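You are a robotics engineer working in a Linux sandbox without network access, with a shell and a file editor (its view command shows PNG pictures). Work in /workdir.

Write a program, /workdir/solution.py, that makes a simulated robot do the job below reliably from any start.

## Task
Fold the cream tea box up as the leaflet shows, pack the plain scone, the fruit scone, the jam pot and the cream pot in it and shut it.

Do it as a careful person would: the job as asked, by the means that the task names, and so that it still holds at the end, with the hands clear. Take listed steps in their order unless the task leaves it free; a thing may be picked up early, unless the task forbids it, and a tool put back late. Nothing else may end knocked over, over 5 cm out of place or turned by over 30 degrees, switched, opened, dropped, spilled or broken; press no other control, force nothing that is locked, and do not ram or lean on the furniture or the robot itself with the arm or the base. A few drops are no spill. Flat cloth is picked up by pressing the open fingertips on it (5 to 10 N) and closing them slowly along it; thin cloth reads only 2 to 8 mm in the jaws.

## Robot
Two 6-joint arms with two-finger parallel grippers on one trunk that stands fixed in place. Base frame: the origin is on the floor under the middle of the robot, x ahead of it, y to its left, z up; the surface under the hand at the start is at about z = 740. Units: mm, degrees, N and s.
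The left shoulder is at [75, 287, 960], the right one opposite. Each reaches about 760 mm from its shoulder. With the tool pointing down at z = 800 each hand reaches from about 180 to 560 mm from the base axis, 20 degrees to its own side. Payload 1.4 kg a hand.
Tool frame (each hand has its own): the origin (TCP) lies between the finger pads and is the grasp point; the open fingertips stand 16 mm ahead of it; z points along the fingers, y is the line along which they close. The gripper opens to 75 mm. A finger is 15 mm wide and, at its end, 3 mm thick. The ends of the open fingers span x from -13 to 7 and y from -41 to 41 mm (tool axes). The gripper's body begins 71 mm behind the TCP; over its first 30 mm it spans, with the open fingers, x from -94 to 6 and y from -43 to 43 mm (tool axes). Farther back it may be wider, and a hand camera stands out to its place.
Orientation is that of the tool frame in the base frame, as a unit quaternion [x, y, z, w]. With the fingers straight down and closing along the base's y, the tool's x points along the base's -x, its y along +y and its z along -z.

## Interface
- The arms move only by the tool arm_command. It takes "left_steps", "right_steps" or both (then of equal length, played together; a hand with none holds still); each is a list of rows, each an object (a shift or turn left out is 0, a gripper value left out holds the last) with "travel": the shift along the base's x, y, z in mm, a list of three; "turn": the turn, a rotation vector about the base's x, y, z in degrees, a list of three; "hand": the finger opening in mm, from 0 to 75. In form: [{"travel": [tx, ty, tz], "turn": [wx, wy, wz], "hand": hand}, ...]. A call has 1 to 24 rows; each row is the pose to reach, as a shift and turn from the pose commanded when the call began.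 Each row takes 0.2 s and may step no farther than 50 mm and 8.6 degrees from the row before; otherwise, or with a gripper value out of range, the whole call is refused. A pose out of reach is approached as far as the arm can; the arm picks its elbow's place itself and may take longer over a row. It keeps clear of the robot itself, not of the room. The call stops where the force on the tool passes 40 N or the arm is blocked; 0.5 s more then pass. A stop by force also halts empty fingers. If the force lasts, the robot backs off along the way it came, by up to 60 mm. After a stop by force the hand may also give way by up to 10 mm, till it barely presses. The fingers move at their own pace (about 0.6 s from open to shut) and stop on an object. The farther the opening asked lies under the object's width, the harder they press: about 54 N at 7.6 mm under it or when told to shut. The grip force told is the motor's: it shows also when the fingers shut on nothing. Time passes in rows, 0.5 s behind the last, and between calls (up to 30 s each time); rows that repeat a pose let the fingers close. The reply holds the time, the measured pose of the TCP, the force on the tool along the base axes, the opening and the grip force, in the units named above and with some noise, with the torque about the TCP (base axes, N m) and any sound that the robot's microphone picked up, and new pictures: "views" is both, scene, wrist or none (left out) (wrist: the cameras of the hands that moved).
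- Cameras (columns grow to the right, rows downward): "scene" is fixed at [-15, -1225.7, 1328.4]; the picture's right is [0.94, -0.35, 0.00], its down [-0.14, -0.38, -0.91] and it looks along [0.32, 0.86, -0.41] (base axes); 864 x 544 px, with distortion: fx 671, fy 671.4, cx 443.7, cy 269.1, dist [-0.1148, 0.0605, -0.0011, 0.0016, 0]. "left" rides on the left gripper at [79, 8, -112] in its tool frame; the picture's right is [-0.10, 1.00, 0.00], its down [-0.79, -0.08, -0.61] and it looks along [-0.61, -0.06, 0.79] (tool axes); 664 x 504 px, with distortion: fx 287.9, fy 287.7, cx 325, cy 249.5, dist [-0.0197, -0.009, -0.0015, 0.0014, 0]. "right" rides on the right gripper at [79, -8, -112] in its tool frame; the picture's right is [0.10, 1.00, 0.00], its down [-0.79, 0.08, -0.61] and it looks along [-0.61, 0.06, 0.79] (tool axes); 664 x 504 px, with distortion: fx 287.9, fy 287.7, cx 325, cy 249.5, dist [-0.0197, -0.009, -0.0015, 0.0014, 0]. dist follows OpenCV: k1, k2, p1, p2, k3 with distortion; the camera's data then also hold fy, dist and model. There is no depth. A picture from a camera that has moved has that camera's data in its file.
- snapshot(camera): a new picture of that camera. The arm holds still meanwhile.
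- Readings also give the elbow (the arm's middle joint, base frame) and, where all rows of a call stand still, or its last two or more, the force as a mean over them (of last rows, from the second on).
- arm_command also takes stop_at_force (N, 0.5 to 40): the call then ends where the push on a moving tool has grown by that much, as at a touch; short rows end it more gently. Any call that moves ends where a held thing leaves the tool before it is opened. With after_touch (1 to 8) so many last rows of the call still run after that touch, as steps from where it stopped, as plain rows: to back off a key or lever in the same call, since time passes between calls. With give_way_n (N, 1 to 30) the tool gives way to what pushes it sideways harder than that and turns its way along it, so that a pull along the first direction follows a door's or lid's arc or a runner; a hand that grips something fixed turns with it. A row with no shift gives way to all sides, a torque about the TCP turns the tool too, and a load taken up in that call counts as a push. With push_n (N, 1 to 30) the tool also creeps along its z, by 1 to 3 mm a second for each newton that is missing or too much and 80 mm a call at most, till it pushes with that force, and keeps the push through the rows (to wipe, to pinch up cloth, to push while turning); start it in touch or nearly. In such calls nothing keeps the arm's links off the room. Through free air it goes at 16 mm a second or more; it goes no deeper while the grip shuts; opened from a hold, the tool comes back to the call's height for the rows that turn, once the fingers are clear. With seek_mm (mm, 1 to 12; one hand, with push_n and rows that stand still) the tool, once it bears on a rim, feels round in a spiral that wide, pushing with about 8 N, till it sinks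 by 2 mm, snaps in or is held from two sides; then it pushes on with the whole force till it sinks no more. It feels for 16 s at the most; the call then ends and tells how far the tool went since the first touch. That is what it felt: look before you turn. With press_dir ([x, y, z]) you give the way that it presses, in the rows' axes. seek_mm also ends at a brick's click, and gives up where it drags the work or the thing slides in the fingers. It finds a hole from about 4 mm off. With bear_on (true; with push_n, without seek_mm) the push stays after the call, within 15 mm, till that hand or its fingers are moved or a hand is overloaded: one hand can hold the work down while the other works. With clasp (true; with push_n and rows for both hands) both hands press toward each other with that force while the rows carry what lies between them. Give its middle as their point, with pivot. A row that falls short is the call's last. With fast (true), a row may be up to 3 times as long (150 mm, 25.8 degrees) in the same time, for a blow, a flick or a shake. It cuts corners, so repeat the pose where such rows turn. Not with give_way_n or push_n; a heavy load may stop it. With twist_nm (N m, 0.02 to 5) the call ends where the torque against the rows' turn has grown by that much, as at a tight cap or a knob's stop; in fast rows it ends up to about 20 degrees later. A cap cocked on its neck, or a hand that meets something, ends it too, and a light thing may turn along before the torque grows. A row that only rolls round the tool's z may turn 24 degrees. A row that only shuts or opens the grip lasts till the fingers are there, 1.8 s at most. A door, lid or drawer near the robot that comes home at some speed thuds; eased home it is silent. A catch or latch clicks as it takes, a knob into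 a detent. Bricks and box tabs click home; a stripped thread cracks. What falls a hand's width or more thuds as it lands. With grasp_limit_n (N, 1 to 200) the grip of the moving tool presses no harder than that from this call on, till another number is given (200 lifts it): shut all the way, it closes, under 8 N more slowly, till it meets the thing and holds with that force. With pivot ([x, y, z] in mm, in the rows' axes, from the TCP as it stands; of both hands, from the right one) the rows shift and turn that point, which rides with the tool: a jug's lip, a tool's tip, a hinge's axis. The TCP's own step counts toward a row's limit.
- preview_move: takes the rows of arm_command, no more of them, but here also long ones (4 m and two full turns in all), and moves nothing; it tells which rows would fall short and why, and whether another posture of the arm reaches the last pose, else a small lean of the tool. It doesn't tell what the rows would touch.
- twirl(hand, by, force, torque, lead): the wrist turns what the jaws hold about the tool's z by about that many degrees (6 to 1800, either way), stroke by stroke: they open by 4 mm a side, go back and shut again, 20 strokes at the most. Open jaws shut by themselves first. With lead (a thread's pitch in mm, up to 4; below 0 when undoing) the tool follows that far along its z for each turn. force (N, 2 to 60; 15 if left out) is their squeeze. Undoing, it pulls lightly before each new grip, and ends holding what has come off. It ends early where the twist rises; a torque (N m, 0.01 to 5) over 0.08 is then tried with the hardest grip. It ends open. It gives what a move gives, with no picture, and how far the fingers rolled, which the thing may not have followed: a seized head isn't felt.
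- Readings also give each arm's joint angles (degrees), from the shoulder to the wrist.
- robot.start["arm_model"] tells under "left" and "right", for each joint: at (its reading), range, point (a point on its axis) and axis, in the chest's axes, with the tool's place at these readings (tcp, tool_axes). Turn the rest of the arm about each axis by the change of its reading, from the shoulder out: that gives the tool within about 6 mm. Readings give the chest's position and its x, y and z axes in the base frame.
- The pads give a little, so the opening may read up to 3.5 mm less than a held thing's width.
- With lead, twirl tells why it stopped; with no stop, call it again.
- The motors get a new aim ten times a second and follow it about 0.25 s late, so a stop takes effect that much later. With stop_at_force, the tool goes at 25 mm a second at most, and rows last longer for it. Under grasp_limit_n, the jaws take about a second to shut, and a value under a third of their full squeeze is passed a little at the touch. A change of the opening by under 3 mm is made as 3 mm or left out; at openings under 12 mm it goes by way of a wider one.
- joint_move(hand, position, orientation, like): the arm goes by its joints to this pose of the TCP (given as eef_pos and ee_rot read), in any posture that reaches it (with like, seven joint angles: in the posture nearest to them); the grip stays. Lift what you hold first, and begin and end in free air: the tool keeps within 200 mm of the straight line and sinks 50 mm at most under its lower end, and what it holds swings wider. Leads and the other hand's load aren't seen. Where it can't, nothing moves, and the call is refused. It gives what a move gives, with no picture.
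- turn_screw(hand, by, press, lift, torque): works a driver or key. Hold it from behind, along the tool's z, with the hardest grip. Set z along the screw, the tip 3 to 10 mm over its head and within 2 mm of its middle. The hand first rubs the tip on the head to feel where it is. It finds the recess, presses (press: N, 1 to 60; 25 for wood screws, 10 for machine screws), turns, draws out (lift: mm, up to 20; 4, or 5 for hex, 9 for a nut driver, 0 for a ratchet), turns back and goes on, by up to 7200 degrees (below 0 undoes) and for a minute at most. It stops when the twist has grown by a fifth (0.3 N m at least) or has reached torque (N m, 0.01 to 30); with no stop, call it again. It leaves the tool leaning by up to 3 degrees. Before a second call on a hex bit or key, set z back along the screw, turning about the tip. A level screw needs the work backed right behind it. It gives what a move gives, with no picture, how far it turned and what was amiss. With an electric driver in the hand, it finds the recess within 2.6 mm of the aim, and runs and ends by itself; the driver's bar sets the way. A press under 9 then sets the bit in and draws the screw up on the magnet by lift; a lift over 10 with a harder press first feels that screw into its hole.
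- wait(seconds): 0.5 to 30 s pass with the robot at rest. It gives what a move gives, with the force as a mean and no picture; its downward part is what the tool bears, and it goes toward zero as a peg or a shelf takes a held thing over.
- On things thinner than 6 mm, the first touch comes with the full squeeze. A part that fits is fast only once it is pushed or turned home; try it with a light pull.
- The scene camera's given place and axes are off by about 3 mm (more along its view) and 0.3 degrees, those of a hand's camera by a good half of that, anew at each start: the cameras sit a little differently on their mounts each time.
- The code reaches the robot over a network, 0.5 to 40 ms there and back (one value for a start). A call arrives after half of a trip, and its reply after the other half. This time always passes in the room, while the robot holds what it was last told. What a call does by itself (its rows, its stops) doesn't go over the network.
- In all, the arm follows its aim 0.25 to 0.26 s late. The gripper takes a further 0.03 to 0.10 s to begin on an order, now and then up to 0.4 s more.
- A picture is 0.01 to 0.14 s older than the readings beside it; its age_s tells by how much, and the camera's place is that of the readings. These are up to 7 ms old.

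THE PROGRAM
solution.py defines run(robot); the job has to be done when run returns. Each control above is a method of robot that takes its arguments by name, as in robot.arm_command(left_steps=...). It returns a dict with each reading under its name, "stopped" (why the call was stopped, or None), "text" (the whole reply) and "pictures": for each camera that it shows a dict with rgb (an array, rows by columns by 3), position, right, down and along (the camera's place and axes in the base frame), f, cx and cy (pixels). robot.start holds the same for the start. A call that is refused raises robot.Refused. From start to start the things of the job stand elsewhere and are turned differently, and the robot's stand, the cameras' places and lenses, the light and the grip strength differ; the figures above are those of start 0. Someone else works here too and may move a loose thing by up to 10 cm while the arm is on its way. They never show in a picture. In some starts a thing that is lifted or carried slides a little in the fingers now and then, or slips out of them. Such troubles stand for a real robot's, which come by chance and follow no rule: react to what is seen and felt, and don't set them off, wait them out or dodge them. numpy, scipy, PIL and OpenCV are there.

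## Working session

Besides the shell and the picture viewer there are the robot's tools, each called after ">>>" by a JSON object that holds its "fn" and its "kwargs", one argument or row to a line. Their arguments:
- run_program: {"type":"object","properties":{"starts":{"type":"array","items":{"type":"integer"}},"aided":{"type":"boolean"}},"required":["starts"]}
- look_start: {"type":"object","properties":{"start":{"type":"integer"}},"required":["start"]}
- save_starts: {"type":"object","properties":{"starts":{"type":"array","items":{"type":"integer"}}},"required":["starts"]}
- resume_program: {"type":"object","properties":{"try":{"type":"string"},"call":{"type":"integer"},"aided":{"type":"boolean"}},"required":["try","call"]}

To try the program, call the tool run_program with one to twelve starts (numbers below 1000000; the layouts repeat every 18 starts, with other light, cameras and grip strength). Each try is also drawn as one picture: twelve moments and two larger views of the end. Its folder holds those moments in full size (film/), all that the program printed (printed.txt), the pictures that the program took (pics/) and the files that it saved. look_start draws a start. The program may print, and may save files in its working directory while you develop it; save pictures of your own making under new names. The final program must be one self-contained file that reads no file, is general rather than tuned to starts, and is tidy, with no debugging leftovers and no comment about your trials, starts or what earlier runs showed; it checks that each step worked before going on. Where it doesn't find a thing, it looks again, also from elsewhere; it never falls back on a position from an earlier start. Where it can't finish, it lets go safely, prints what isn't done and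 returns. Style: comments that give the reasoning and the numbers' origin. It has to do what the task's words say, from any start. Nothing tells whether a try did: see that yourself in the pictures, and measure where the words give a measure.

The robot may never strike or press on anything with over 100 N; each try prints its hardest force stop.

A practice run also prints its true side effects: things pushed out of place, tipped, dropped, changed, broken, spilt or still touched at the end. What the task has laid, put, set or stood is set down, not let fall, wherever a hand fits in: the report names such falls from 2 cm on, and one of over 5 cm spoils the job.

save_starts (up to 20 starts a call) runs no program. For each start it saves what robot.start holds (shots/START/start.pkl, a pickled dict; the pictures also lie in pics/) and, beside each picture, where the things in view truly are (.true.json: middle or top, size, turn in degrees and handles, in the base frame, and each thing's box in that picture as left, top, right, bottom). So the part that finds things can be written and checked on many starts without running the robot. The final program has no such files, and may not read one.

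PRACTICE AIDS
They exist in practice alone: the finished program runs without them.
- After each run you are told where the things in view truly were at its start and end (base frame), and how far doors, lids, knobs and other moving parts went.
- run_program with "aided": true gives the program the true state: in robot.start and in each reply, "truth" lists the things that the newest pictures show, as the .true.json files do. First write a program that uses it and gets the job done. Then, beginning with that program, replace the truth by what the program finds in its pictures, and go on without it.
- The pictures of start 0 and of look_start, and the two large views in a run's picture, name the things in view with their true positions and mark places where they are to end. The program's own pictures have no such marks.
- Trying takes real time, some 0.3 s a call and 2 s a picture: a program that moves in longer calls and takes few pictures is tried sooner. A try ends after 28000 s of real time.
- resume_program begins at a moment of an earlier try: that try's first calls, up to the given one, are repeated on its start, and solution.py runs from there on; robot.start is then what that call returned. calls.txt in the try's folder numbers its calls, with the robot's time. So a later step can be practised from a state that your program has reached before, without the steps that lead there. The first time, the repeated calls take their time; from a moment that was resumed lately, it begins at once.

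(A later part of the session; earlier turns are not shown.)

```bash
cd /workdir && cat src/c_fold.py
```

```text
# ---------------------------------------------------------------- folding

MOMENT = 195    # N mm at which a long crease yields; let go, it springs back to 0.6 of its widest angle
SET = 10        # s for which a crease has to be held to keep that much


def stance(hand, across, tilt=0, lean=0, toe=0):
    """Tool axes in the box frame. The jaws close along `across`. The tool's top goes `lean` degrees toward its
    camera, which sits on the hand's own side or toward the robot, and `tilt` degrees the way of `across`;
    `toe` turns the camera's side away from it."""
    R = DOWN if abs(across[1]) > 0.5 else turn(Z, -90 * SIGN[hand]) @ DOWN
    return (turn(np.cross(Z, across), tilt) @ turn(np.cross(across, R[:, 0]), toe)
            @ turn(np.cross(Z, R[:, 0]), lean) @ R)


def corner(R, side=None, width=0):
    """The lowest point of the pad on that side, in the tool frame; the tip is 13 mm wide."""
    return vec(np.clip(40 * -R[2, 0], -6, 7), 0 if side is None else np.sign(R[:, 1] @ side) * width / 2, TIP[2])


class Worker(Body):
    """Looks at the box and brings the hands to it. Places, axes and forces are given in the frame of the box."""

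    def __init__(self, robot):
        super().__init__(robot)
        self.sight = Sight(self.arms)
        self.angles = self.sight.angles
        self.room = self.lift_off = self.berth = None
        self.unsure = self.troubled = False

    @property
    def box(self):
        return self.sight.box

    def outline(self):
        return self.sight.card.points(self.sight.card.frames(Pose(np.zeros(3), np.eye(3)), self.angles))

    def facing(self, hand, place, lean, swing=0):
        """Tool axes for reaching straight out from the shoulder to a place, then swung about the vertical."""
        x, y, _ = place - self.arms[hand].points[0]
        return turn(Z, math.degrees(math.atan2(y, x)) + swing) @ stance(hand, Y, 0, lean)

    def span(self, hand, place):
        """How far out from the arm's upright first axis a place lies."""
        return np.linalg.norm((place - self.arms[hand].points[0])[:2])

    def views(self, cameras=HANDS):
        return [self.sight.view(c, self.robot.snapshot(camera=c)['pictures'][c]) for c in cameras]

    def view(self, hand):
        return self.views([hand])[0]

    def survey(self):
        """Find the blank, learn the arms' faults from how it looks in three unlike postures, and map the table."""
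        sight, views = self.sight, []
        postures = [lambda h: Pose((300, 150 * SIGN[h], TABLE + 245), DOWN, 75),
                    lambda h: Pose((370, 310 * SIGN[h], TABLE + 210), turn(Z, 35 * SIGN[h]) @ DOWN, 75),
                    lambda h: Pose((380, 170 * SIGN[h] - 20, TABLE + 160), stance(h, X, 0, 10), 75)]
        for posture in postures + postures:
            self.travel({h: posture(h) for h in HANDS}, left=TABLE + 170, right=TABLE + 170)
            pair = self.views()
            for hand, view in zip(HANDS, pair):
                sight.mount(hand, view)
            if not views:
                anywhere = [sight.search([view], Pose((430, 0, TABLE), np.eye(3)), 220, 60) for view in pair]
                sight.release(max(anywhere, key=lambda found: found[1])[0])
            for view in pair:
                sight.align(view, 40, 6)
            if min(sight.fit(pair, (14, 10, 6, 4, 2), learn=False)) > 0.5:
                sight.fit(pair, (2, 2))
                views += pair
            elif views:
                sight.release(sight.search(pair, sight.kept, 120, 21)[0])
            if len(views) == 6:
                break
        if len(views) < 4:
            raise Trouble('the blank is not to be seen')
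        # The faults are better known now than when the first of these pictures were taken.
        for view in views:
            view.own[:] = 0
            view.aim(sight.faults)
        sight.fit(views, (6, 4, 2), learn=False)
        self.room = Room(sight, views)

    def look(self, views, creases=(), need=0.35):
        return self.sight.update(views, creases, need)

    def glance(self):
        """See from where the hands are that the box is still there; gives each hand's view."""
        views = self.views()
        if not self.look(views):
            raise Trouble('the box is not where it was')
        return dict(zip(HANDS, views))

    def inspect(self, *creases):
        """After work on the box: look down on it with both hands to see where it lies and how these creases stand."""
        card = self.sight.card
        x, y, _ = np.mean([card.hinges[card.names.index(name)] for name in creases] or [-50 * Y], 0)
        highest = TABLE + self.outline()[:, 2].max()
        top = max(TABLE + 138, highest + 50)
        # From one side a panel's edge looks the same at two angles, so the right hand stands farther the crease's way.
        stagger = {'left': 0, 'right': np.clip(x, -70, 70)}
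        views = []
        self.sight.release(self.box)
        # A true fit meets 0.8 or more of the edges; of a shut box, whose white faces are hidden, about 0.55.
        for y, z, lean, need in ((np.clip(y, -100, 10), top, (top - TABLE - 138) / 10, 0.65),
                                 (-60, max(top, TABLE + 240), 8, 0.45)):
            goals = {}
            for h in HANDS:
                # For each degree that it leans, a hand stands 7 mm farther back to see the same.
                spot = self.box.at((-38, y, 0)) + (stagger[h], 120 * SIGN[h], z - TABLE)
                back = max(7 * lean, self.span(h, spot) - 420)
                goals[h] = Pose((max(spot[0] - back, 290), *spot[1:]), stance(h, Y, 0, back / 7), 75)
            with contextlib.suppress(Trouble):
                self.travel(goals, **dict.fromkeys(HANDS, max(TABLE + 83, highest + 15)))
                views += self.views()
                if self.look(views, creases, need):
                    return
        if not self.look(self.views(HANDS + ('scene',)), creases, 0.4):
            raise Trouble('the box is not to be seen')

    def approach(self, goals, **heights):
        """Travel to poses just over the box and look again, for it may have been moved meanwhile."""
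        before = self.box
        self.travel(goals, **heights)
        # Should the box not show from here even after a look from above, the fault lies with the viewpoint.
        self.unsure = not self.look(self.views()) and not self.unsure
        if self.unsure or np.linalg.norm(self.box.p - before.p) > 12 or abs(self.box.yaw - before.yaw) > 4:
            raise Trouble('the box is not where it was')

    def place(self, hand, spot, R, point=TIP, width=None, force=None):
        """The command that puts a point of the tool on a spot, where it pushes with a force."""
        pose = self.box.tool(spot, R, point, width)
        return pose if force is None else self.arms[hand].pushing(pose, self.box.R @ force, point)

    def rise(self, *hands, height=Body.SAFE):
        now = {h: self.arms[h].pose for h in hands}
        self.move({h: p.shifted(Z * max(5, height - p.at(TIP)[2])) for h, p in now.items()}, step=20)

    def retreat(self):
        """After trouble: take the force off, let go of the card and draw both hands straight back."""
        for back, wider in ((0, 0), (4, 14), (45, 0)):
            goals = {}
            for h, arm in self.arms.items():
                width = min(75, arm.width + wider) if wider else None
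                goals[h] = arm.pose.shifted(-back * arm.pose.R[:, 2]).opened(width)
            with contextlib.suppress(Trouble, self.robot.Refused):
                self.move(goals, rest=2, grasp_limit_n=200)

    def lay(self, held, *fingers, reach=(), scraping=False, yaw=0):
        """Slide the box, if need be, to where a step has room that presses on the spot `held` and works at `fingers`.
        `reach` lists hands with poses that move along with the box and must come within reach; `scraping` says
        that the first finger slides on the table, and `yaw` is the turn of the box that suits the step best."""
        outline, edge, middle = self.outline()[::4], self.room.edge, Pose((390, 40, TABLE + 25), DOWN)
        # Reach goes by the readings, which may lie a centimetre or so from where the pictures put the hands.
        bias = np.mean([arm.as_read(middle).p for arm in self.arms.values()], 0) - middle.p
        reach = [(self.arms[h], self.arms[h].as_read(self.raised(pose)).seen_from(self.box)) for h, pose in reach]

        def strain(box, slack):
            """By about how many mm this pose of the box is amiss. With slack, one that will just do counts as good."""
            spots = box.at([(*spot, 0) for spot in (held, *fingers)])
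            (x, y, _), xs = box.p + bias, spots[:, 0] + bias[0]
            gap = self.room.clearance(box.at(outline))
            lacks = [(2, 15 - gap), (20, -gap), (1, 20 - self.room.clearance(spots)),
                     # The holding finger needs 20 mm of table beyond it for a lever.
                     (1, edge + 23 - spots[0, 0]),
                     # A finger that comes down just off the table's edge would catch on that instead of the card.
                     (1, 16 - abs(spots[1, 0] + 2 - edge) if scraping else 0),
                     # With its tips nearer than 247 a hand meets the trunk, and beyond 530 the arm is at full stretch.
                     (2, 254 - xs.min()), (2, xs.max() - 523),
                     (2, max((arm.stretch(pose.placed_in(box)) for arm, pose in reach), default=0) - 495)]
            # The arms have most freedom with the box 386 ahead and 42 to the left.
            wishes = [(1, box.yaw - yaw, 0.3 if yaw else 0.7), (0.3, x - 386, 4), (0.3, y - 42, 5)]
            return (sum(weight * max(0, lack - slack) for weight, lack in lacks) +
                    sum(weight * max(0, abs(off) - leeway * slack) for weight, off, leeway in wishes))

        goal = min((Pose((x, y, TABLE), turn(Z, yaw + more))
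                    for x in range(344, 446, 3) for y in range(-70, 130, 6) for more in (0, -4)),
                   key=lambda box: strain(box, 0))
        # After trouble, a pose that should just do is no longer good enough.
        slack = 2 if self.troubled else 7
        for _ in range(5):
            if strain(self.box, slack) < strain(goal, slack) + 3:
                break
            if self.angles['far side'] > 70:
                self.haul(goal, 44)
            else:
                self.slide(goal)
            self.sight.release(goal)
            self.inspect()
        self.berth = self.box

    def lid_is_open(self):
        return self.angles['back wall'] + self.angles['lid'] < 75

    def moor(self):
        """Haul the open box back to where it last had room, if it has been moved since."""
        strayed = np.linalg.norm(self.box.p - self.berth.p) > 25 or abs(self.box.yaw - self.berth.yaw) > 8
        if strayed and self.lid_is_open():
            self.haul(self.berth, 30)       # jaws any wider would meet the food
            self.sight.release(self.berth)
            self.inspect()

    def slide(self, goal):
        """Draw the flat blank toward a pose with the shut fingers of both hands pressed on it."""
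        # The table rubs all over a pressed panel, so the blank turns best when held by the small panels at its ends.
        flap = self.box.at((0, -308, 0))[0] > max(self.room.edge + 30, 265)
        spots = {'left': vec(0, 133, CARD), 'right': vec(0, -308 if flap else -110, CARD)}
        paths = {}
        for h, arm in self.arms.items():
            start = self.box.at(spots[h])
            way = goal.at(spots[h]) - start
            # At a lean of 10 the tips stand right under the wrist's axis, and neither dig in nor lift when dragged.
            R = self.facing(h, start + way / 2, np.interp(self.span(h, start), (450, 560), (10, 24)))
            on = Pose(start - R @ corner(R), R, 0)
            # The card slides under half the pressing force, and the fingers creep on it by a quarter of their way.
            drag = 3.5 * way / max(6, np.linalg.norm(way))
            paths[h] = [on, arm.pushing(on, -7 * Z, corner(R)),
                        arm.pushing(on.shifted(1.25 * way), drag - 7 * Z, corner(R))]
        self.approach({h: path[0].shifted(25 * Z) for h, path in paths.items()})
        self.move(paths, step=9, rest=2)
        self.move({h: arm.pose for h, arm in self.arms.items()})
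        self.rise(*HANDS)

    def haul(self, goal, width):
        """Take the box to a pose by a side wall, which the left jaws straddle at that width."""
        R, side = stance('left', X, 0, 30), -1 if self.angles['near side'] > 70 else 1

        def at(box, off=0):
            return box.tool(vec(side * 85.5, 40, 17) - off * R[:, 2], R, corner(R))

        self.approach({'left': at(self.box, 45).opened(width)})
        self.move({'left': at(self.box)}, rest=1)
        self.grip('left', 0, 30)
        self.move({'left': at(goal).shifted(Z)}, rest=2)
        self.grip('left', width)
        self.move({'left': at(goal, 40)}, step=20)
        self.rise('left')


class Folder(Worker):
    """The moves that fold the card. In most of them one hand holds the box down while the other works."""

    def over(self, hand, spot, lean=31):
        """The pose from which the shut fingers come down to hold a spot of flat card."""
        R = stance(hand, X, 0, lean)
        return self.place(hand, vec(*spot, CARD)[:3] + 27 * Z, R, corner(R), 0)

    def hold(self, hand, spot, lean=31, force=28):
        """Press the card down, with the force set by the reading, well short of the arm's stop at 40 N."""
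        R = stance(hand, X, 0, lean)
        spot, point, asked = vec(*spot, CARD)[:3], corner(R), force - 12
        on = self.place(hand, spot, R, point)
        self.move({hand: [on, self.place(hand, spot, R, point, force=-asked * Z)]}, rest=1)
        asked += force - self.arms[hand].force[2]
        self.move({hand: self.place(hand, spot, R, point, force=-asked * Z)})
        self.lift_off = {hand: [on, on.shifted(12 * Z)]}

    def let_go(self, **options):
        self.move(self.lift_off, **options)
        self.rise(*HANDS)

    def touch(self, hand, pose, force=7):
        """Lower a hand to a pose on the table; gives the height to add for that force. Past the table's edge: -5."""
        arm = self.arms[hand]
        self.move({hand: pose.shifted(9 * Z)}, rest=2)
        free = arm.force[2]
        for z in np.arange(0, -9, -2.5):
            self.move({hand: pose.shifted(z * Z)}, step=5, rest=2)
            if arm.force[2] - free > 4:
                return z + (arm.force[2] - free - force) / 1.6
        return -5

    def peel(self):
        """Start the far side's crease. Nothing can get under flat card, and a pad that bears on an edge lifts only
        2 or 3 N before it slips. So the far side is held down and the near edge lifted: a lever of 211 mm."""
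        self.lay((96, 40), (-132, -35), scraping=True)
        # The arms keep clear of each other while the two spots lie about the robot's middle.
< truncated lines 281-352 >
...d keeps the panel flat while this one takes a side wall and tips the box up."""
        other, R, hinge = OTHER[hand], stance(hand, X, 0, lean), vec(*hinge, CARD / 2)

        def at(angle, off=0):
            tipped = turn(np.cross(Z, out), angle)
            spot = hinge + tipped @ (vec(side * 85.5, y, 17) - hinge)
            return self.place(hand, spot - off * R[:, 2], tipped @ R, corner(R))

        self.lay(held, reach=[(hand, at(end)), (other, self.over(other, held))])
        self.approach({other: self.over(other, held), hand: at(0, 45).opened(44)})
        self.move({hand: at(0)}, rest=1)
        self.grip(hand, 0, 30)
        self.hold(other, held, force=24)
        # However far the arm gets, a box that is still in the jaws has to be set down again.
        with contextlib.suppress(Trouble):
            self.lead(hand, {hand: [at(a) for a in np.linspace(0, end, 7)[1:]]}, step=10)
        self.wait(6)
        self.lead(hand, {hand: [at(0.75 * end), at(0.45 * end)]})
        # Should the wall have slid down in the jaws, it lands early; a light grip lets it slide back unharmed.
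        self.grip(hand, 0, 6)
        # The holding finger rises with the panel as that springs up, or it would flatten the crease again.
        on, rise = self.lift_off[other][0], max(27, (vec(*held, 0) - hinge) @ out)
        self.lead(hand, {hand: [at(0.35 * end), at(0.2 * end), at(0)],
                         other: [on.shifted(share * rise * Z) for share in (0, 0.45, 1)]})
        self.grip(hand, 44)
        self.move({hand: at(0, 40)}, step=20)
        self.rise(*HANDS)

    def ears(self, hand, sides, end):
        """Turn the ears at this hand's end of the box in, with the shut fingers for a peg."""
        other, way = OTHER[hand], SIGN[hand]

        def at(side, angle, share=1.0, off=0):
            c, s = cos_sin(angle)
            along, normal = way * Y * c - side * X * s, -way * Y * s - side * X * c
            # Pushed high up, the side wall would lean in and jam the ear on the card under it: the tip leads, low down.
            R = stance(hand, X * side, np.interp(angle, (-45, 0, 35, 80, 130), (5, 17, 17, 0, -10)), 31)
            # Where the ear passes over a slot, the peg rubs up and toward the crease, lest the ear's corner drop in.
            radius, z = np.interp(angle, (55, 110), (41, 36)), np.interp(angle, (55, 110), (8, 18))
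            # The fingers' slanting edge meets the ear's top 14 mm ahead of their lowest corner.
            crease = vec(side * 85.5, way * (90.6 + min(8 * s, 25 * s)), z)
            spot = crease + radius * along - (CARD / 2 + 5 + off) * normal
            # An ear's short crease yields at 70 N mm.
            force = normal * np.interp(angle, (-30, 10), (0, 70 / radius))
            return self.place(hand, spot, R, corner(R), 0, share * force)

        held = (0, -50 * way)
        self.lay(held, *[(6 + 126 * side, 110 * way) for side in sides],
                 reach=[(hand, at(side, angle)) for side in sides for angle in (-45, -10)])
        self.approach({other: self.over(other, held), hand: at(sides[0], -45, 0, 9).shifted(50 * Z)})
        self.hold(other, held, force=24)
        for side in sides:
            beside, back = at(side, -45, 0, 9), at(side, 80, 0, 5)
            self.move({hand: [beside.shifted(43 * Z), beside]}, step=25)
            self.move({hand: [at(side, a) for a in (*range(-30, 131, 20), end)]}, step=9)
            self.wait(8)
            self.move({hand: [at(side, 130, 0.6), at(side, 100, 0.2), back, back.shifted(40 * Z)]})
        self.let_go()

    def nudge(self, side, inward):
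        """Push a side wall upright. Its crease holds it anywhere within 5 degrees of where it would spring to."""
        R = stance('left', X, 0, 31)

        def path(*spots):
            return [self.place('left', vec(side * x, 65, z), R, corner(R), 0) for x, z in spots]

        self.approach({'right': self.over('right', (0, -50)), 'left': path((116, 60))})
        self.hold('right', (0, -50), force=24)
        self.move({'left': path((116, 22), (84 - inward, 22))}, step=14, rest=1)
        self.move({'left': path((110, 22), (110, 60))}, step=14)
        self.let_go()

    def roll(self, start, rolled):
        """Raise the front wall and roll the inner wall over and down: the inner finger leads the inner wall round,
        while the outer one comes to stand behind the front wall, so that shutting the jaws drives the tabs home."""
        hand, held, reach = 'left', (0, -55), 27

        def ray(angle):
            return vec(0, *cos_sin(angle))

        def pose(spot, tilt, width, force):
            return self.place(hand, spot, stance(hand, Y, tilt), vec(0, -width / 2 - 1.5, TIP[2]), width, force)

        def raising(angle, share=1.0, off=0):
            tilt = np.interp(angle, (30, 90), (35, 25))
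            edge = vec(0, 89 + off, CARD / 2) + 89.4 * ray(angle)
            # The finger's back, which tapers by 10 degrees, bears on the edge 12 mm above the tip.
            return pose(edge - 12 * ray(100 - tilt) + 2.8 * ray(10 - tilt), tilt, np.interp(angle, (50, 90), (0, 50)),
                        ray(190 - tilt) * np.interp(angle, (20, 60), (5, 3)) * share)

        def catching(y, z, force=0):
            # The jaws are wide open and well tilted, so that the inner wall rises between them.
            return pose(vec(0, y, z) + 76.5 * ray(135), 45, 75, -force * Y)

        def rolling(angle):
            tilt = np.interp(angle, (60, 90, 135), (25, 20, 8))
            crease = vec(0, 89, 44.3) + 6.7 * ray(90 + min(90, 0.8 * angle))
            spot = crease + reach * ray(90 + angle) + 2.8 * ray(angle)
            # The outer finger passes the top of the front wall 10 mm off, then closes in on it.
            behind = np.interp(angle, (90, 118), (101, 92))
            width = min(50, (behind - spot[1]) / cos_sin(tilt)[0] - 1.5) if angle > 60 else 50
            return pose(spot, tilt, width, -ray(angle) * MOMENT / reach * (1, angle < 90, 1))

        self.lay(held, (0, 188))
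        if rolled < 55:
            self.approach({'right': self.over('right', held), hand: raising(start, 0, 14).shifted(35 * Z)})
            self.hold('right', held)
            self.move({hand: [raising(start, 0, 14), raising(start, 0)]}, step=8)
            self.move({hand: [raising(a) for a in np.linspace(start, max(start, 50), 4)]}, step=8)
            self.move({hand: [raising(a) for a in np.linspace(62, 90, 6)]}, step=8)
            self.move({hand: [rolling(a) for a in range(0, 91, 15)]}, step=5)
        else:
            # The wall has been rolled before and has sprung back: the outer finger raises it again.
            self.approach({'right': self.over('right', held), hand: catching(132, 55)})
            self.hold('right', held)
            self.move({hand: [catching(132, 26), catching(91, 29, 3)]}, step=8)
        # The jaws answer sooner than the arm, so each opening is given one row late.
        self.move({hand: [rolling(min(a, 135)).opened(rolling(a - 7.5).w)
                          for a in np.arange(97.5 if rolled < 55 else 120, 143, 7.5)]})
        self.clinch()

    def clinch(self):
        """With the left jaws astride the rolled wall, pinch its foot so that the tabs scrape along to their slots."""
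        def astride(y, z, width=None):
            return self.place('left', vec(0, y, z), DOWN, width=width)

        # The tabs are longer than the wall is high: the inner wall swings in a little raised, then is drawn down.
        self.move({'left': [astride(79, 18, 29), astride(79, 9, 29)]}, step=4, rest=1)
        for light in (15, 19, 23):
            self.move({'left': astride(82, 9, 22)})
            self.grip('left', 0, 30)
            self.grip('left', 0)
            self.move({'left': astride(85.6, 9)})
            # Under a light grip the pads slide down the wall, at 1.1 times that force, and draw the tabs in.
            self.grip('left', 0, light)
            self.move({'left': astride(85.6, 3 - 1.1 * light / 1.6)}, step=3, rest=2)
            self.move({'left': astride(85.6, 5)})
            self.grip('left', 16)
            if self.clicks >= 2:
                break
        self.grip('left', 50)
        self.let_go()

    def seat(self):
        """Press the top of the rolled wall down, so that the tabs go in all the way."""
        spot = (0, 84.5, 45.7)
        self.approach({'left': self.over('left', spot, 0), 'right': self.over('right', (0, -80)).shifted(40 * Z)})
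        self.hold('left', spot, 0, 24)
        self.let_go()

    def behind_lid(self, wall, lid, width=0, r=148, off=0, force=None):
        """With the back wall and the lid at these angles: the right hand with its front finger on the lid's outer
        face, r from its crease and `off` away from it, or under its edge while the lid lies low."""
        tilt = np.interp(wall + lid, (35, 75), (55, 30))
        off += 20 * cos_sin(max(0, 100 - tilt - wall - lid))[1]
        crease = vec(0, -89, CARD / 2) + turn(-X, wall) @ (-43.2 * Y)
        spot = crease + turn(-X, wall + lid) @ vec(0, -r, -CARD / 2 - off)
        return self.place('right', spot, stance('right', -Y, tilt), vec(0, width / 2 + 3, TIP[2]), width, force)

    def raise_wall(self):
        """Push the lid up from behind until the back wall stands against the sides."""
        self.moor()
        held, low = (0, 20), max(13, self.angles['back wall'] + self.angles['lid'] - 6)
        edge = 202 if self.angles['flap'] < 30 else 168     # a flap that is still flat lengthens the lid

        def at(wall, lid, off=0):
            return self.behind_lid(wall, lid, r=edge - 20, off=off)

        # The hand is tilted far over: were it any lower, its body would sweep the pots along.
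        self.approach({'left': self.over('left', held), 'right': self.behind_lid(low, 0, r=edge + 32)},
                      right=TABLE + 130)
        self.hold('left', held, force=20)
        self.move({'right': [at(a, a / 7) for a in np.linspace(low, 90, 7)] + [at(90, 20)]}, step=16)
        self.wait(SET)
        self.move({'right': [at(80, 10), at(60, 5), at(45, 0, 20)]}, step=22)
        self.move(self.lift_off, step=8)
        # The hand stands under the lid's edge, and must leave backward before it can rise.
        self.move({'right': Pose(self.box.at((0, -310, 235)), self.box.R @ stance('right', -Y, 15))}, step=30, twist=8)

    def bend(self, crease, spot, side, slants, end, least=0):
        """Fold a panel of the raised lid: the right jaws pinch a spot of it and turn it about its crease.
        The fingers point down the lid with their broad side toward `side`, and slant that way by `slants` at
        the start, the middle and the end; the card turns in the jaws as on a pin. Below the angle `least`
        the wrist cannot follow, so the jaws close askew and turn the panel that far by themselves."""
        hand, held, start = 'right', (0, 45), self.angles[crease]

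        def panel(angle):
            # The wrist has more roll left if the lid is borne up a little toward the end.
            wall = self.angles['back wall'] + np.interp(angle, (95, 155), (0, 12))
            R, t = self.sight.card.frames(self.box, {**self.angles, 'back wall': wall, crease: angle})
            i = self.sight.card.names.index(crease)
            return Pose(t[i], R[i])

        def at(angle, off=0):
            c, s = cos_sin(np.interp(angle, (0, 80, 155), slants))
            x, z = -side * X * c - Y * s, Y * c - side * X * s
            R = panel(max(angle, least)).R @ np.c_[x, np.cross(z, x), z]
            return Pose(panel(angle).at((*spot, CARD / 2)) - R @ (-2, 0, 10 + off), R)

        def stroke():
            return [at(a) for a in np.linspace(max(start, least), end, 9)]

        self.lay(held, reach=[(hand, at(start))], yaw=-6)
        self.approach({'left': self.over('left', held), hand: [at(start, 45).opened(55), at(start), *stroke()[::2]]},
                      right=TABLE + 215)
        start = self.angles[crease]     # now seen from close by
        self.hold('left', held, force=24)
        self.move({hand: [at(start, 45), at(start)]}, rest=1)
        self.grip(hand, 0, 25)
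        self.lead(hand, {hand: stroke()}, step=8)
        self.wait(SET)
        self.lead(hand, {hand: [at(a) for a in np.linspace(end, 0.6 * end, 4)]}, step=8)
        self.grip(hand, 30)
        self.move({hand: at(0.6 * end, 60)}, step=15)
        self.let_go()

    def shut_lid(self):
        """Shut the lid. Only the flap's friction keeps it down, so the flap has to be sprung in past the front wall."""
        self.moor()
        wall, lid = self.angles['back wall'], self.angles['lid']

        def guide(y, z, force=0):
            # At this lean the slanting side of the shut fingers stands upright; the spot is its lower end.
            return self.place('left', vec(0, y, z), stance('left', X, 0, 48), vec(-6, 0, TIP[2]), 0, -force * Y)

        def astride(lid, forward=0, down=0):
            # The front finger bears on the lid, and the rear one stands behind the back wall.
            return self.behind_lid(88, lid, 75, 66, force=forward * Y - down * Z)

        def pushed(wall, least, *more):
            return self.behind_lid(wall, max(lid, least), *more)

        beside = self.behind_lid(wall - 12, lid, r=200 if self.lid_is_open() else 148)
        above = vec(0, self.box.local(beside.at(TIP))[1] - 15, 215)
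        self.approach({'right': self.place('right', above, stance('right', -Y, 10), width=0), 'left': guide(112, 75)},
                      right=TABLE + 215)
        self.move({'right': beside}, step=40, twist=8)
        # The left hand keeps the box from sliding while the right one pushes the lid over.
        self.move({'right': self.behind_lid(wall - 12, lid), 'left': [guide(104, 34), guide(91, 34)]})
        self.move({'right': [pushed(a, a / 7) for a in np.linspace(wall, max(wall, 70), 4)] +
                   [pushed(80, 11, 40), pushed(90, 12, 75), pushed(90, 30, 75)]}, step=16)
        self.move({'right': [pushed(90, 45, 75, 115), self.behind_lid(90, 58, 75, 66, force=-2 * Z)]})
        # The wings are now inside the back ears, and hold the wall up.
        self.move({'left': guide(106, 60)})
        # At 73 degrees the flap's edge hangs just over the front wall. The left hand bends it in past the wall's
        # inner face at 80, against the right one's rear finger, and holds it so until the lid is nearly down.
        self.move({'right': astride(73, 1, 2.5)}, step=5, rest=1)
        self.move({'right': astride(73, 7, 3), 'left': guide(72, 60, 8)}, step=6, rest=2)
        self.move({'right': astride(88, 7, 8), 'left': guide(78, 58, 8)}, step=3, rest=2)
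        self.move({'right': astride(88, 0, 8), 'left': guide(105, 64)}, rest=1)
        self.move({'right': astride(92, 0, 16)}, step=4, rest=1)
        self.wait(SET + 4)
        self.move({'right': [self.behind_lid(90, 90, 75, 64), self.behind_lid(90, 90, 75, 58, 50)]}, step=8)
```

```bash
cd /workdir && cat src/d_pack.py src/e_job.py
```

```text
# ---------------------------------------------------------------- packing

class Packer(Folder):
    """Finds the food and sets it into the box. An item's place is the middle of its foot, in the base frame."""

    TRAY = 5        # height of a tray's floor
    GRIP = 21       # height of the grasp point over an item's foot, which leaves the fingertips 3 mm off the floor
    CARRY = 62      # height of a carried item's foot, 16 mm over the walls

    def __init__(self, robot):
        super().__init__(robot)
        self.packed = {}    # where each item stands, in the frame of the box

    def headroom(self, start, end):
        """The height at which a fingertip clears the card on the straight way between two places."""
        card, way = self.box.at(self.outline()), np.linspace(start, end, 20)
        near = np.linalg.norm(card[:, None, :2] - way[:, :2], axis=2).min(1) < 75
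        return max(self.SAFE, card[near, 2].max(initial=0) + 22)

    def go(self, hand, pose):
        self.travel({hand: pose}, **{hand: self.headroom(self.arms[hand].pose.p, pose.p)})

    def park(self, hand):
        """Take a hand out of the other's way, to where it looks at the box."""
        if SIGN[hand] * self.arms[hand].pose.p[1] < 280:
            self.go(hand, Pose((330, 290 * SIGN[hand], TABLE + 235), turn(Z, -15 * SIGN[hand]) @ DOWN, 75))

    def glimpse(self, name, view):
        """The item's place in a view (None if it doesn't show), and how well it matches."""
        height = FOOD[name].height
        taken = [self.box.at(spot) for other, spot in self.packed.items() if other != name]
        top, match = view.food(name, TABLE + CARD + height, taken)
        around = view.project(top + [40 * vec(*cos_sin(a), 0) - height * Z for a in range(0, 360, 15)])
        floor = TABLE + (self.TRAY if np.mean(view.sample(view.tint, around) > 2.1) > 0.2 else
                         CARD if np.abs(self.box.local(top)[:2]).max() < 84 else 0)
        return view.ground(view.project(top), floor + height) - height * Z if match > 0.45 else None, match

    def find(self, name):
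        """Look the item's side of the table over, from near to far, then the box, then the other side."""
        sightings = []
        for hand in FOOD[name].hand, OTHER[FOOD[name].hand]:
            self.park(OTHER[hand])
            for x, y, lean in (330, 390, 15), (370, 380, 30), (300, 330, 0), (320, 150, 5):
                place = vec(x, y * SIGN[hand], TABLE + 235)
                self.go(hand, Pose(place, self.facing(hand, place, lean), 75))
                sightings.append(self.glimpse(name, self.view(hand)))
                # The other kind of scone matches by 0.8 at the most.
                if sightings[-1][1] > (0.85 if 'scone' in name else 0.6):
                    break
            foot = max(sightings, key=lambda sighting: sighting[1])[0]
            if foot is not None:
                return foot
        raise Trouble(f'the {name} is not to be seen')

    def carriage(self, name, start, R):
        """Poses that take an item from just over its place to just over its spot, where the tool has the axes R."""
        end = self.place(FOOD[name].hand, vec(*FOOD[name].spot, self.CARRY + self.GRIP), R, np.zeros(3))
        way = [Pose((*start.p[:2], end.p[2]), start.R), end]
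        high = self.headroom(start.p, end.p)
        if high > self.SAFE + 13:
            # The item stays low until it is behind the raised lid. It crosses that 35 mm higher than a fingertip
            # would, for it may slide until it hangs 30 mm under them.
            rear = self.outline()[:, 1].min()
            way[1:1] = [Pose(self.box.at((0, rear + y, z - TABLE)), end.R)
                        for y, z in ((-70, end.p[2]), (-70, high + 35), (85, high + 35))]
        return way

    def cramped(self, foot, R):
        """Whether open fingers with these axes would come down on a wall or on something that is packed."""
        tips = self.box.local([foot + k * 40 * R[:, 1] for k in (-1, 1)])[:, :2]
        return any(abs(np.abs(tip).max() - 84) < 11 or
                   any(np.linalg.norm(tip - spot[:2]) < 32 for spot in self.packed.values()) for tip in tips)

    def choices(self, name, foot):
        """Tool axes for taking the item and for setting it down, with one lean, that keep the whole way in reach."""
        hand = FOOD[name].hand
        arm, height = self.arms[hand], {hand: self.headroom(self.arms[hand].pose.p, foot)}
        # Near the shoulder a leaning hand meets the body, and far out an upright one falls short.
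        best = np.interp(self.span(hand, foot), (250, 450), (3, 24))
        leans = sorted((0, 7, 15, 24, 32, 40), key=lambda lean: abs(lean - best))
        # In the box the jaws close across the diagonal, or, under the lid, nearly along the sides.
        yaws = (-35, -55) if hand == 'left' else (10, 25)
        swings = sorted((0, 40, -40, 80, -80), key=lambda swing: self.cramped(foot, self.facing(hand, foot, 0, swing)))
        for swing, yaw, lean in itertools.product(swings, yaws, leans):
            taking, putting = self.facing(hand, foot, lean, swing), turn(Z, yaw) @ stance(hand, Y, 0, lean)
            way = [Pose(foot + (self.GRIP + z) * Z, taking) for z in (65, 0)]
            # A closer look may put the item somewhat nearer to the robot.
            way += [way[1].shifted(15 * unit(arm.points[0] * (1, 1, 0) - foot * (1, 1, 0)))]
            way += self.carriage(name, way[0], putting)
            way.append(way[-1].shifted(-self.CARRY * Z))
            if min(arm.solve(pose)[1] for pose in way) > 7 and self.route({hand: way}, height):
                yield taking, putting

    def aim_at(self, name, foot, failures):
        """Bring the open jaws down over the item, looking on the way, for it may be moved meanwhile."""
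        hand = FOOD[name].hand
        for _ in range(4):
            # After each failure the hand tries another way of standing.
            choices = list(itertools.islice(self.choices(name, foot), failures + 1))
            if not choices:
                raise Trouble(f'the {name} is out of reach')
            taking, putting = choices[-1]
            for height in 65, 38:
                pose = Pose(foot + (self.GRIP + height) * Z, taking, 75)
                self.go(hand, pose) if height > 50 else self.move({hand: pose}, rest=2)
                expected, foot = foot, self.glimpse(name, self.view(hand))[0]
                if foot is None:
                    raise Trouble(f'the {name} has gone')
                if np.linalg.norm(foot - expected) > 25:
                    break
            else:
                return Pose(foot + self.GRIP * Z, taking), putting
        raise Trouble(f'the {name} does not stay put')

    def take(self, name):
        """Close the jaws on the item; gives its width. At a light squeeze they may still move after the call."""
        arm = self.arms[FOOD[name].hand]
        self.grip(arm.hand, 0, FOOD[name].squeeze)
        for _ in range(5):
            width = arm.width
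            self.wait(0.7)
            if abs(arm.width - width) < 0.6:
                break
        return arm.width

    def holds(self, name):
        """Whether the jaws, which go on closing when empty, stand at about the item's width."""
        return FOOD[name].radius < self.arms[FOOD[name].hand].width < 56

    def bear(self, name, poses, **options):
        """Move the hand that holds the item, and see that it still does."""
        self.move({FOOD[name].hand: poses}, carrying=True, **options)
        if not self.holds(name):
            raise Trouble(f'the {name} is not in the hand')

    def slid(self, name, view, width):
        """How far the item has slid down in the jaws, which took it at that width, by where its top shows."""
        arm, eye = self.arms[FOOD[name].hand], view.camera.p
        # Lower down it looks smaller, so it is sought at two depths.
        for depth in 0, 18:
            top = arm.pose.p + (FOOD[name].height - self.GRIP - depth) * Z
            seen, match = view.food(name, top[2], near=top)
            # It slides straight down, so its top lies where the line of sight passes under the grasp point.
            ray = seen - eye
            shift = eye + ray * ((top - eye)[:2] @ ray[:2]) / (ray[:2] @ ray[:2]) - top
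            if match > 0.3 and np.linalg.norm(shift[:2]) < 8 and abs(shift[2]) < 11:
                return max(0, depth + 1 - shift[2])
        # A scone narrows toward its top, and the jaws follow.
        return 12 if arm.width < width - 1.5 else 0

    def set_down(self, name, pose, width):
        """Set an item down with the tool at a pose, or as much higher as the item has slid."""
        hand = FOOD[name].hand
        self.bear(name, pose.shifted(30 * Z), step=14, rest=1)
        pose = pose.shifted(self.slid(name, self.view(hand), width) * Z)
        self.move({hand: pose.shifted(2 * Z)}, step=5, rest=2)
        self.grip(hand, width + 12)
        self.move({hand: [pose.shifted(35 * Z), pose.shifted(65 * Z).opened(75)]}, step=15, rest=2)

    def carry(self, name, foot, failures):
        """Take the item to its spot in the box. If that fails with the item in hand, it is put back."""
        hand = FOOD[name].hand
        self.park(OTHER[hand])
        grasp, putting = self.aim_at(name, foot, failures)
        self.move({hand: [grasp.shifted(34 * Z), grasp]}, step=8, rest=1)
        width = self.take(name)
        way = self.carriage(name, grasp, putting)
        try:
            self.bear(name, way[0], step=12, rest=1)
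            drop = self.slid(name, self.view(hand), width)
            if drop > 14 and failures < 2:
                raise Trouble(f'the {name} has slid to the fingertips')
            self.bear(name, [pose.shifted(drop * Z) for pose in way[:2]], step=28, twist=6)
            for pose in way[2:]:
                self.bear(name, pose.shifted(drop * Z), step=28, twist=6)
            self.wait(0.5)
            view = self.glance()[hand]
            end, drop = self.carriage(name, grasp, putting)[-1], self.slid(name, view, width)
            self.bear(name, [way[-1].shifted(drop * Z), end.shifted(drop * Z)])
            self.set_down(name, end.shifted((CARD - self.CARRY) * Z), width)
        except (Trouble, self.robot.Refused):
            self.put_back(name, way, grasp, width)
            raise

    def put_back(self, name, way, grasp, width):
        """Return an item that is still in the hand by the way it came; failing that, lower it until it touches."""
        hand, arm = FOOD[name].hand, self.arms[FOOD[name].hand]
        for _ in range(3):
            with contextlib.suppress(Trouble, self.robot.Refused):
                if self.holds(name):
                    back = min(range(len(way)), key=lambda i: np.linalg.norm(way[i].p - arm.pose.p))
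                    self.bear(name, way[back::-1], step=20)
                    self.set_down(name, grasp, width)
        if self.holds(name):
            with contextlib.suppress(Trouble):
                self.bear(name, Pose((*arm.pose.p[:2], TABLE + self.GRIP), arm.pose.R), step=5, stop_at_force=6)
        self.grip(hand, min(75, arm.width + 14))


# ---------------------------------------------------------------- the job

class Job(Packer):
    """The leaflet's steps. Each is checked by sight or by sound, and repeated until it holds."""

    def work(self, what, done, act, *creases, tries=4):
        """Repeat act(attempt) until done(). The act gives the angles it should leave, as a start for the look."""
        for attempt in range(tries):
            if done():
                return
            try:
                self.angles.update(act(attempt) or {})
                self.troubled = False
            except (Trouble, self.robot.Refused) as trouble:
                print(f'{what}: {trouble}')
                self.troubled = True
                self.retreat()
            self.inspect(*creases)
        if not done():
            raise Trouble(f'could not {what}')

    def take_stock(self):
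        """Find the blank; in a second round, look at each loose crease anew, in case an earlier look was mistaken."""
        if not self.room:
            return self.survey()
        groups = [[side + part for part in (' side', ' front ear', ' back ear')] for side in SIDES.values()]
        groups += [['front wall', 'wall top', 'inner wall']]
        groups += [['back wall', 'lid', name] for name in ('far wing', 'near wing', 'flap')]
        for group in groups:
            loose = [name for name in group if name not in self.sight.locked]
            if loose:
                self.inspect(*loose)

    def fold_side(self, s):
        name, *ears = (SIDES[s] + part for part in (' side', ' front ear', ' back ear'))

        def act(attempt):
            start = self.angles[name]
            if start > 7:
                # A side that has been folded before goes some 10 degrees farther under the same stroke.
                self.sweep('left' if s > 0 else 'right', s, 148 - 2 * s + (start > 35) * (2 * attempt - 8))
                return {name: 86, **dict.fromkeys(ears, -12)}
            if s > 0:
                self.peel()
            else:
                self.fold_side(1)
                self.tip('left', 1, 45, (-97, -50), (-84, 0), -X, 46)
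            return {name: 15}

        # Once its ear is turned in, a side can only be nudged.
        self.work(f'raise the {name}', lambda: self.angles[name] > 82 or self.angles[ears[0]] > 45,
                  act, name, *ears, tries=7)

    def fold_sides(self):
        # The box is tipped by its far side, which may get bent back by that, and so is checked once more.
        for s in (1, -1, 1):
            self.fold_side(s)

    def fold_ears(self, hand, end, order, angle):
        names = {s: f'{SIDES[s]} {end} ear' for s in order}

        def out():
            # A side that leans in shows that its ear has caught in a slot before it was creased.
            return [s for s in order
                    if self.angles[names[s]] < 76 or end == 'front' and self.angles[SIDES[s] + ' side'] > 93]

        def act(attempt):
            # One ear at a time leaves more freedom for where the box lies.
            sides = out()[:1] if attempt else out()
            self.ears(hand, sides, angle + 2 * attempt)
            return {names[s]: 92 for s in sides}

        self.work(f'turn the {end} ears in', lambda: not out(), act, *names.values(), tries=5)

    def fold_front(self):
        wall = 'front wall', 'wall top', 'inner wall'

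        def start(attempt):
            self.tip('right', -1, -62, (5, 112), (0, 89), Y, 33 + 4 * attempt, lean=34)
            return {'front wall': 13}

        def roll(attempt):
            # A wall that stays up has its tabs at the mouths of their slots, and may need no more than a press.
            if attempt % 2 and self.angles['front wall'] > 85:
                self.seat()
            else:
                self.roll(self.angles['front wall'], self.angles['wall top'] + self.angles['inner wall'])
            return dict(zip(wall, (89, 81, 99) if self.clicks else (52, 53, 10)))

        def seat(attempt):
            self.seat()
            # The latched wall holds itself, the front ears and the sides square.
            square = {side + part: 90 for side in SIDES.values() for part in (' side', ' front ear')}
            square.update(zip(wall, (89, 88, 91)))
            self.sight.locked.update(square)
            return square

        if self.angles['front wall'] < 75:
            self.fold_ears('left', 'front', (-1, 1), 142)
            self.work('start the front wall', lambda: self.angles['front wall'] > 8, start, 'front wall')
            # A side that leans out lifts the tip of its ear into the way of the inner wall.
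            for s, side in SIDES.items():
                with contextlib.suppress(Trouble):
                    self.work(f'set the {side} side upright', lambda: self.angles[side + ' side'] > 85.5,
                              lambda attempt: self.nudge(s, 3 * attempt), side + ' side', tries=2)
        # Each of the two tabs clicks as it goes home.
        self.work('latch the front wall', lambda: self.clicks >= 2, roll, *wall, tries=6)
        self.work('seat the front wall', lambda: 'front wall' in self.sight.locked, seat)

    def lid_is_up(self):
        """Whether a finger can get under the lid's edge."""
        return self.angles['back wall'] + self.angles['lid'] > 13

    def fold_back_ears(self):
        if not self.lid_is_up():
            self.fold_ears('right', 'back', (1, -1), 146)

    def fold_back(self):
        def act(attempt):
            if self.lid_is_up():
                self.raise_wall()
                return {'back wall': 46, 'lid': 10}
            # Pressing on the lid keeps the wall flat as well, and leaves the hands more room. Turning about a line
            # 3 mm inside the crease keeps the crease on the table.
            self.tip('left', -1, 42, (10, -180), (0, -86), -Y, 52, lean=42)
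            return {'back wall': 18, 'lid': 0}

        # It springs back to about half, and stands only once the lid is shut.
        self.work('raise the back wall', lambda: self.angles['back wall'] > 34, act, 'back wall', 'lid', tries=5)

    def fold_wings(self):
        # The slants keep the wrist's roll within its range and the elbow off the trunk; 154 springs back to 90.
        for s, slants, least in ((-1, (12, 12, 22), 48), (1, (-10, 5, 50), 0)):
            name = SIDES[s] + ' wing'

            def act(attempt):
                self.bend(name, (102 * s, -279), s, slants, 154, least)
                return {name: 91}

            def done():
                # Under 86 degrees a wing would land on top of the side wall. The pictures may read a few degrees
                # short, so a stroke that went all the way with the card in the jaws gets the benefit of the doubt.
                return self.angles[name] > (87 if self.troubled else 80) or not self.lid_is_open()

            self.work(f'fold the {name}', done, act, 'back wall', 'lid', name, tries=5)

    def fold_flap(self):
        def act(attempt):
            self.bend('flap', (0, -324), 1, (-45,) * 3, 98)
            return {'flap': 58}

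        # Much more than 60 degrees would leave the flap too little spring to hold the lid shut.
        self.work('fold the flap', lambda: self.angles['flap'] > 48 or not self.lid_is_open(), act,
                  'back wall', 'lid', 'flap', tries=5)

    def in_place(self, name, foot, within):
        return foot is not None and np.linalg.norm(self.box.local(foot)[:2] - FOOD[name].spot) < within

    def stow(self, name):
        foot, failures = None, 0
        for _ in range(6):
            try:
                if foot is None:
                    self.fold_back()
                    self.moor()
                    foot = self.find(name)
                if self.in_place(name, foot, 12):
                    self.packed[name] = self.box.local(foot)
                    return
                self.carry(name, foot, failures)
                foot = self.glimpse(name, self.glance()[FOOD[name].hand])[0]
            except (Trouble, self.robot.Refused) as trouble:
                print(f'pack the {name}: {trouble}')
                foot, failures = None, failures + 1
                self.inspect('back wall', 'lid')
        raise Trouble(f'could not pack the {name}')

    def pack(self):
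        def done():
            # All four are looked at once more; within 18 mm of its spot an item is clear of the wings and the flap.
            if self.packed and self.lid_is_open():
                view = self.view('left')
                self.packed = {name: spot for name, spot in self.packed.items()
                               if self.in_place(name, self.glimpse(name, view)[0], 18)}
            return len(self.packed) == len(FOOD)

        def act(attempt):
            for name in FOOD:
                if name not in self.packed:
                    self.stow(name)

        self.work('pack the food', done, act, 'back wall', 'lid', tries=2)

    def shut(self):
        def act(attempt):
            self.fold_back()
            self.shut_lid()
            return {'back wall': 88, 'lid': 94, 'flap': 85}

        # A lid whose flap has missed springs back by 30 degrees or more.
        self.work('shut the lid', lambda: self.angles['back wall'] > 80 and self.angles['lid'] > 86, act,
                  'back wall', 'lid')

    def perform(self):
        steps = {'find the blank': self.take_stock,
                 'raise the sides': self.fold_sides,
                 'roll the front wall': self.fold_front,
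                 'turn the back ears in': self.fold_back_ears,
                 'raise the back wall': self.fold_back,
                 'fold the wings': self.fold_wings,
                 'fold the flap': self.fold_flap,
                 'pack the food': self.pack,
                 'shut the lid': self.shut}
        # A step that already holds is passed over, so a second round takes up wherever something is amiss.
        for _ in range(2):
            left = list(steps)
            try:
                while left:
                    steps[left[0]]()
                    left.pop(0)
                return print('The box is folded, packed and shut.')
            except (Trouble, self.robot.Refused, ValueError) as trouble:    # the last: a fit with no solution
                print(f'{left[0]}: {trouble}')
                self.retreat()
        print('Not done:', ', '.join(left))


def run(robot):
    Job(robot).perform()
```

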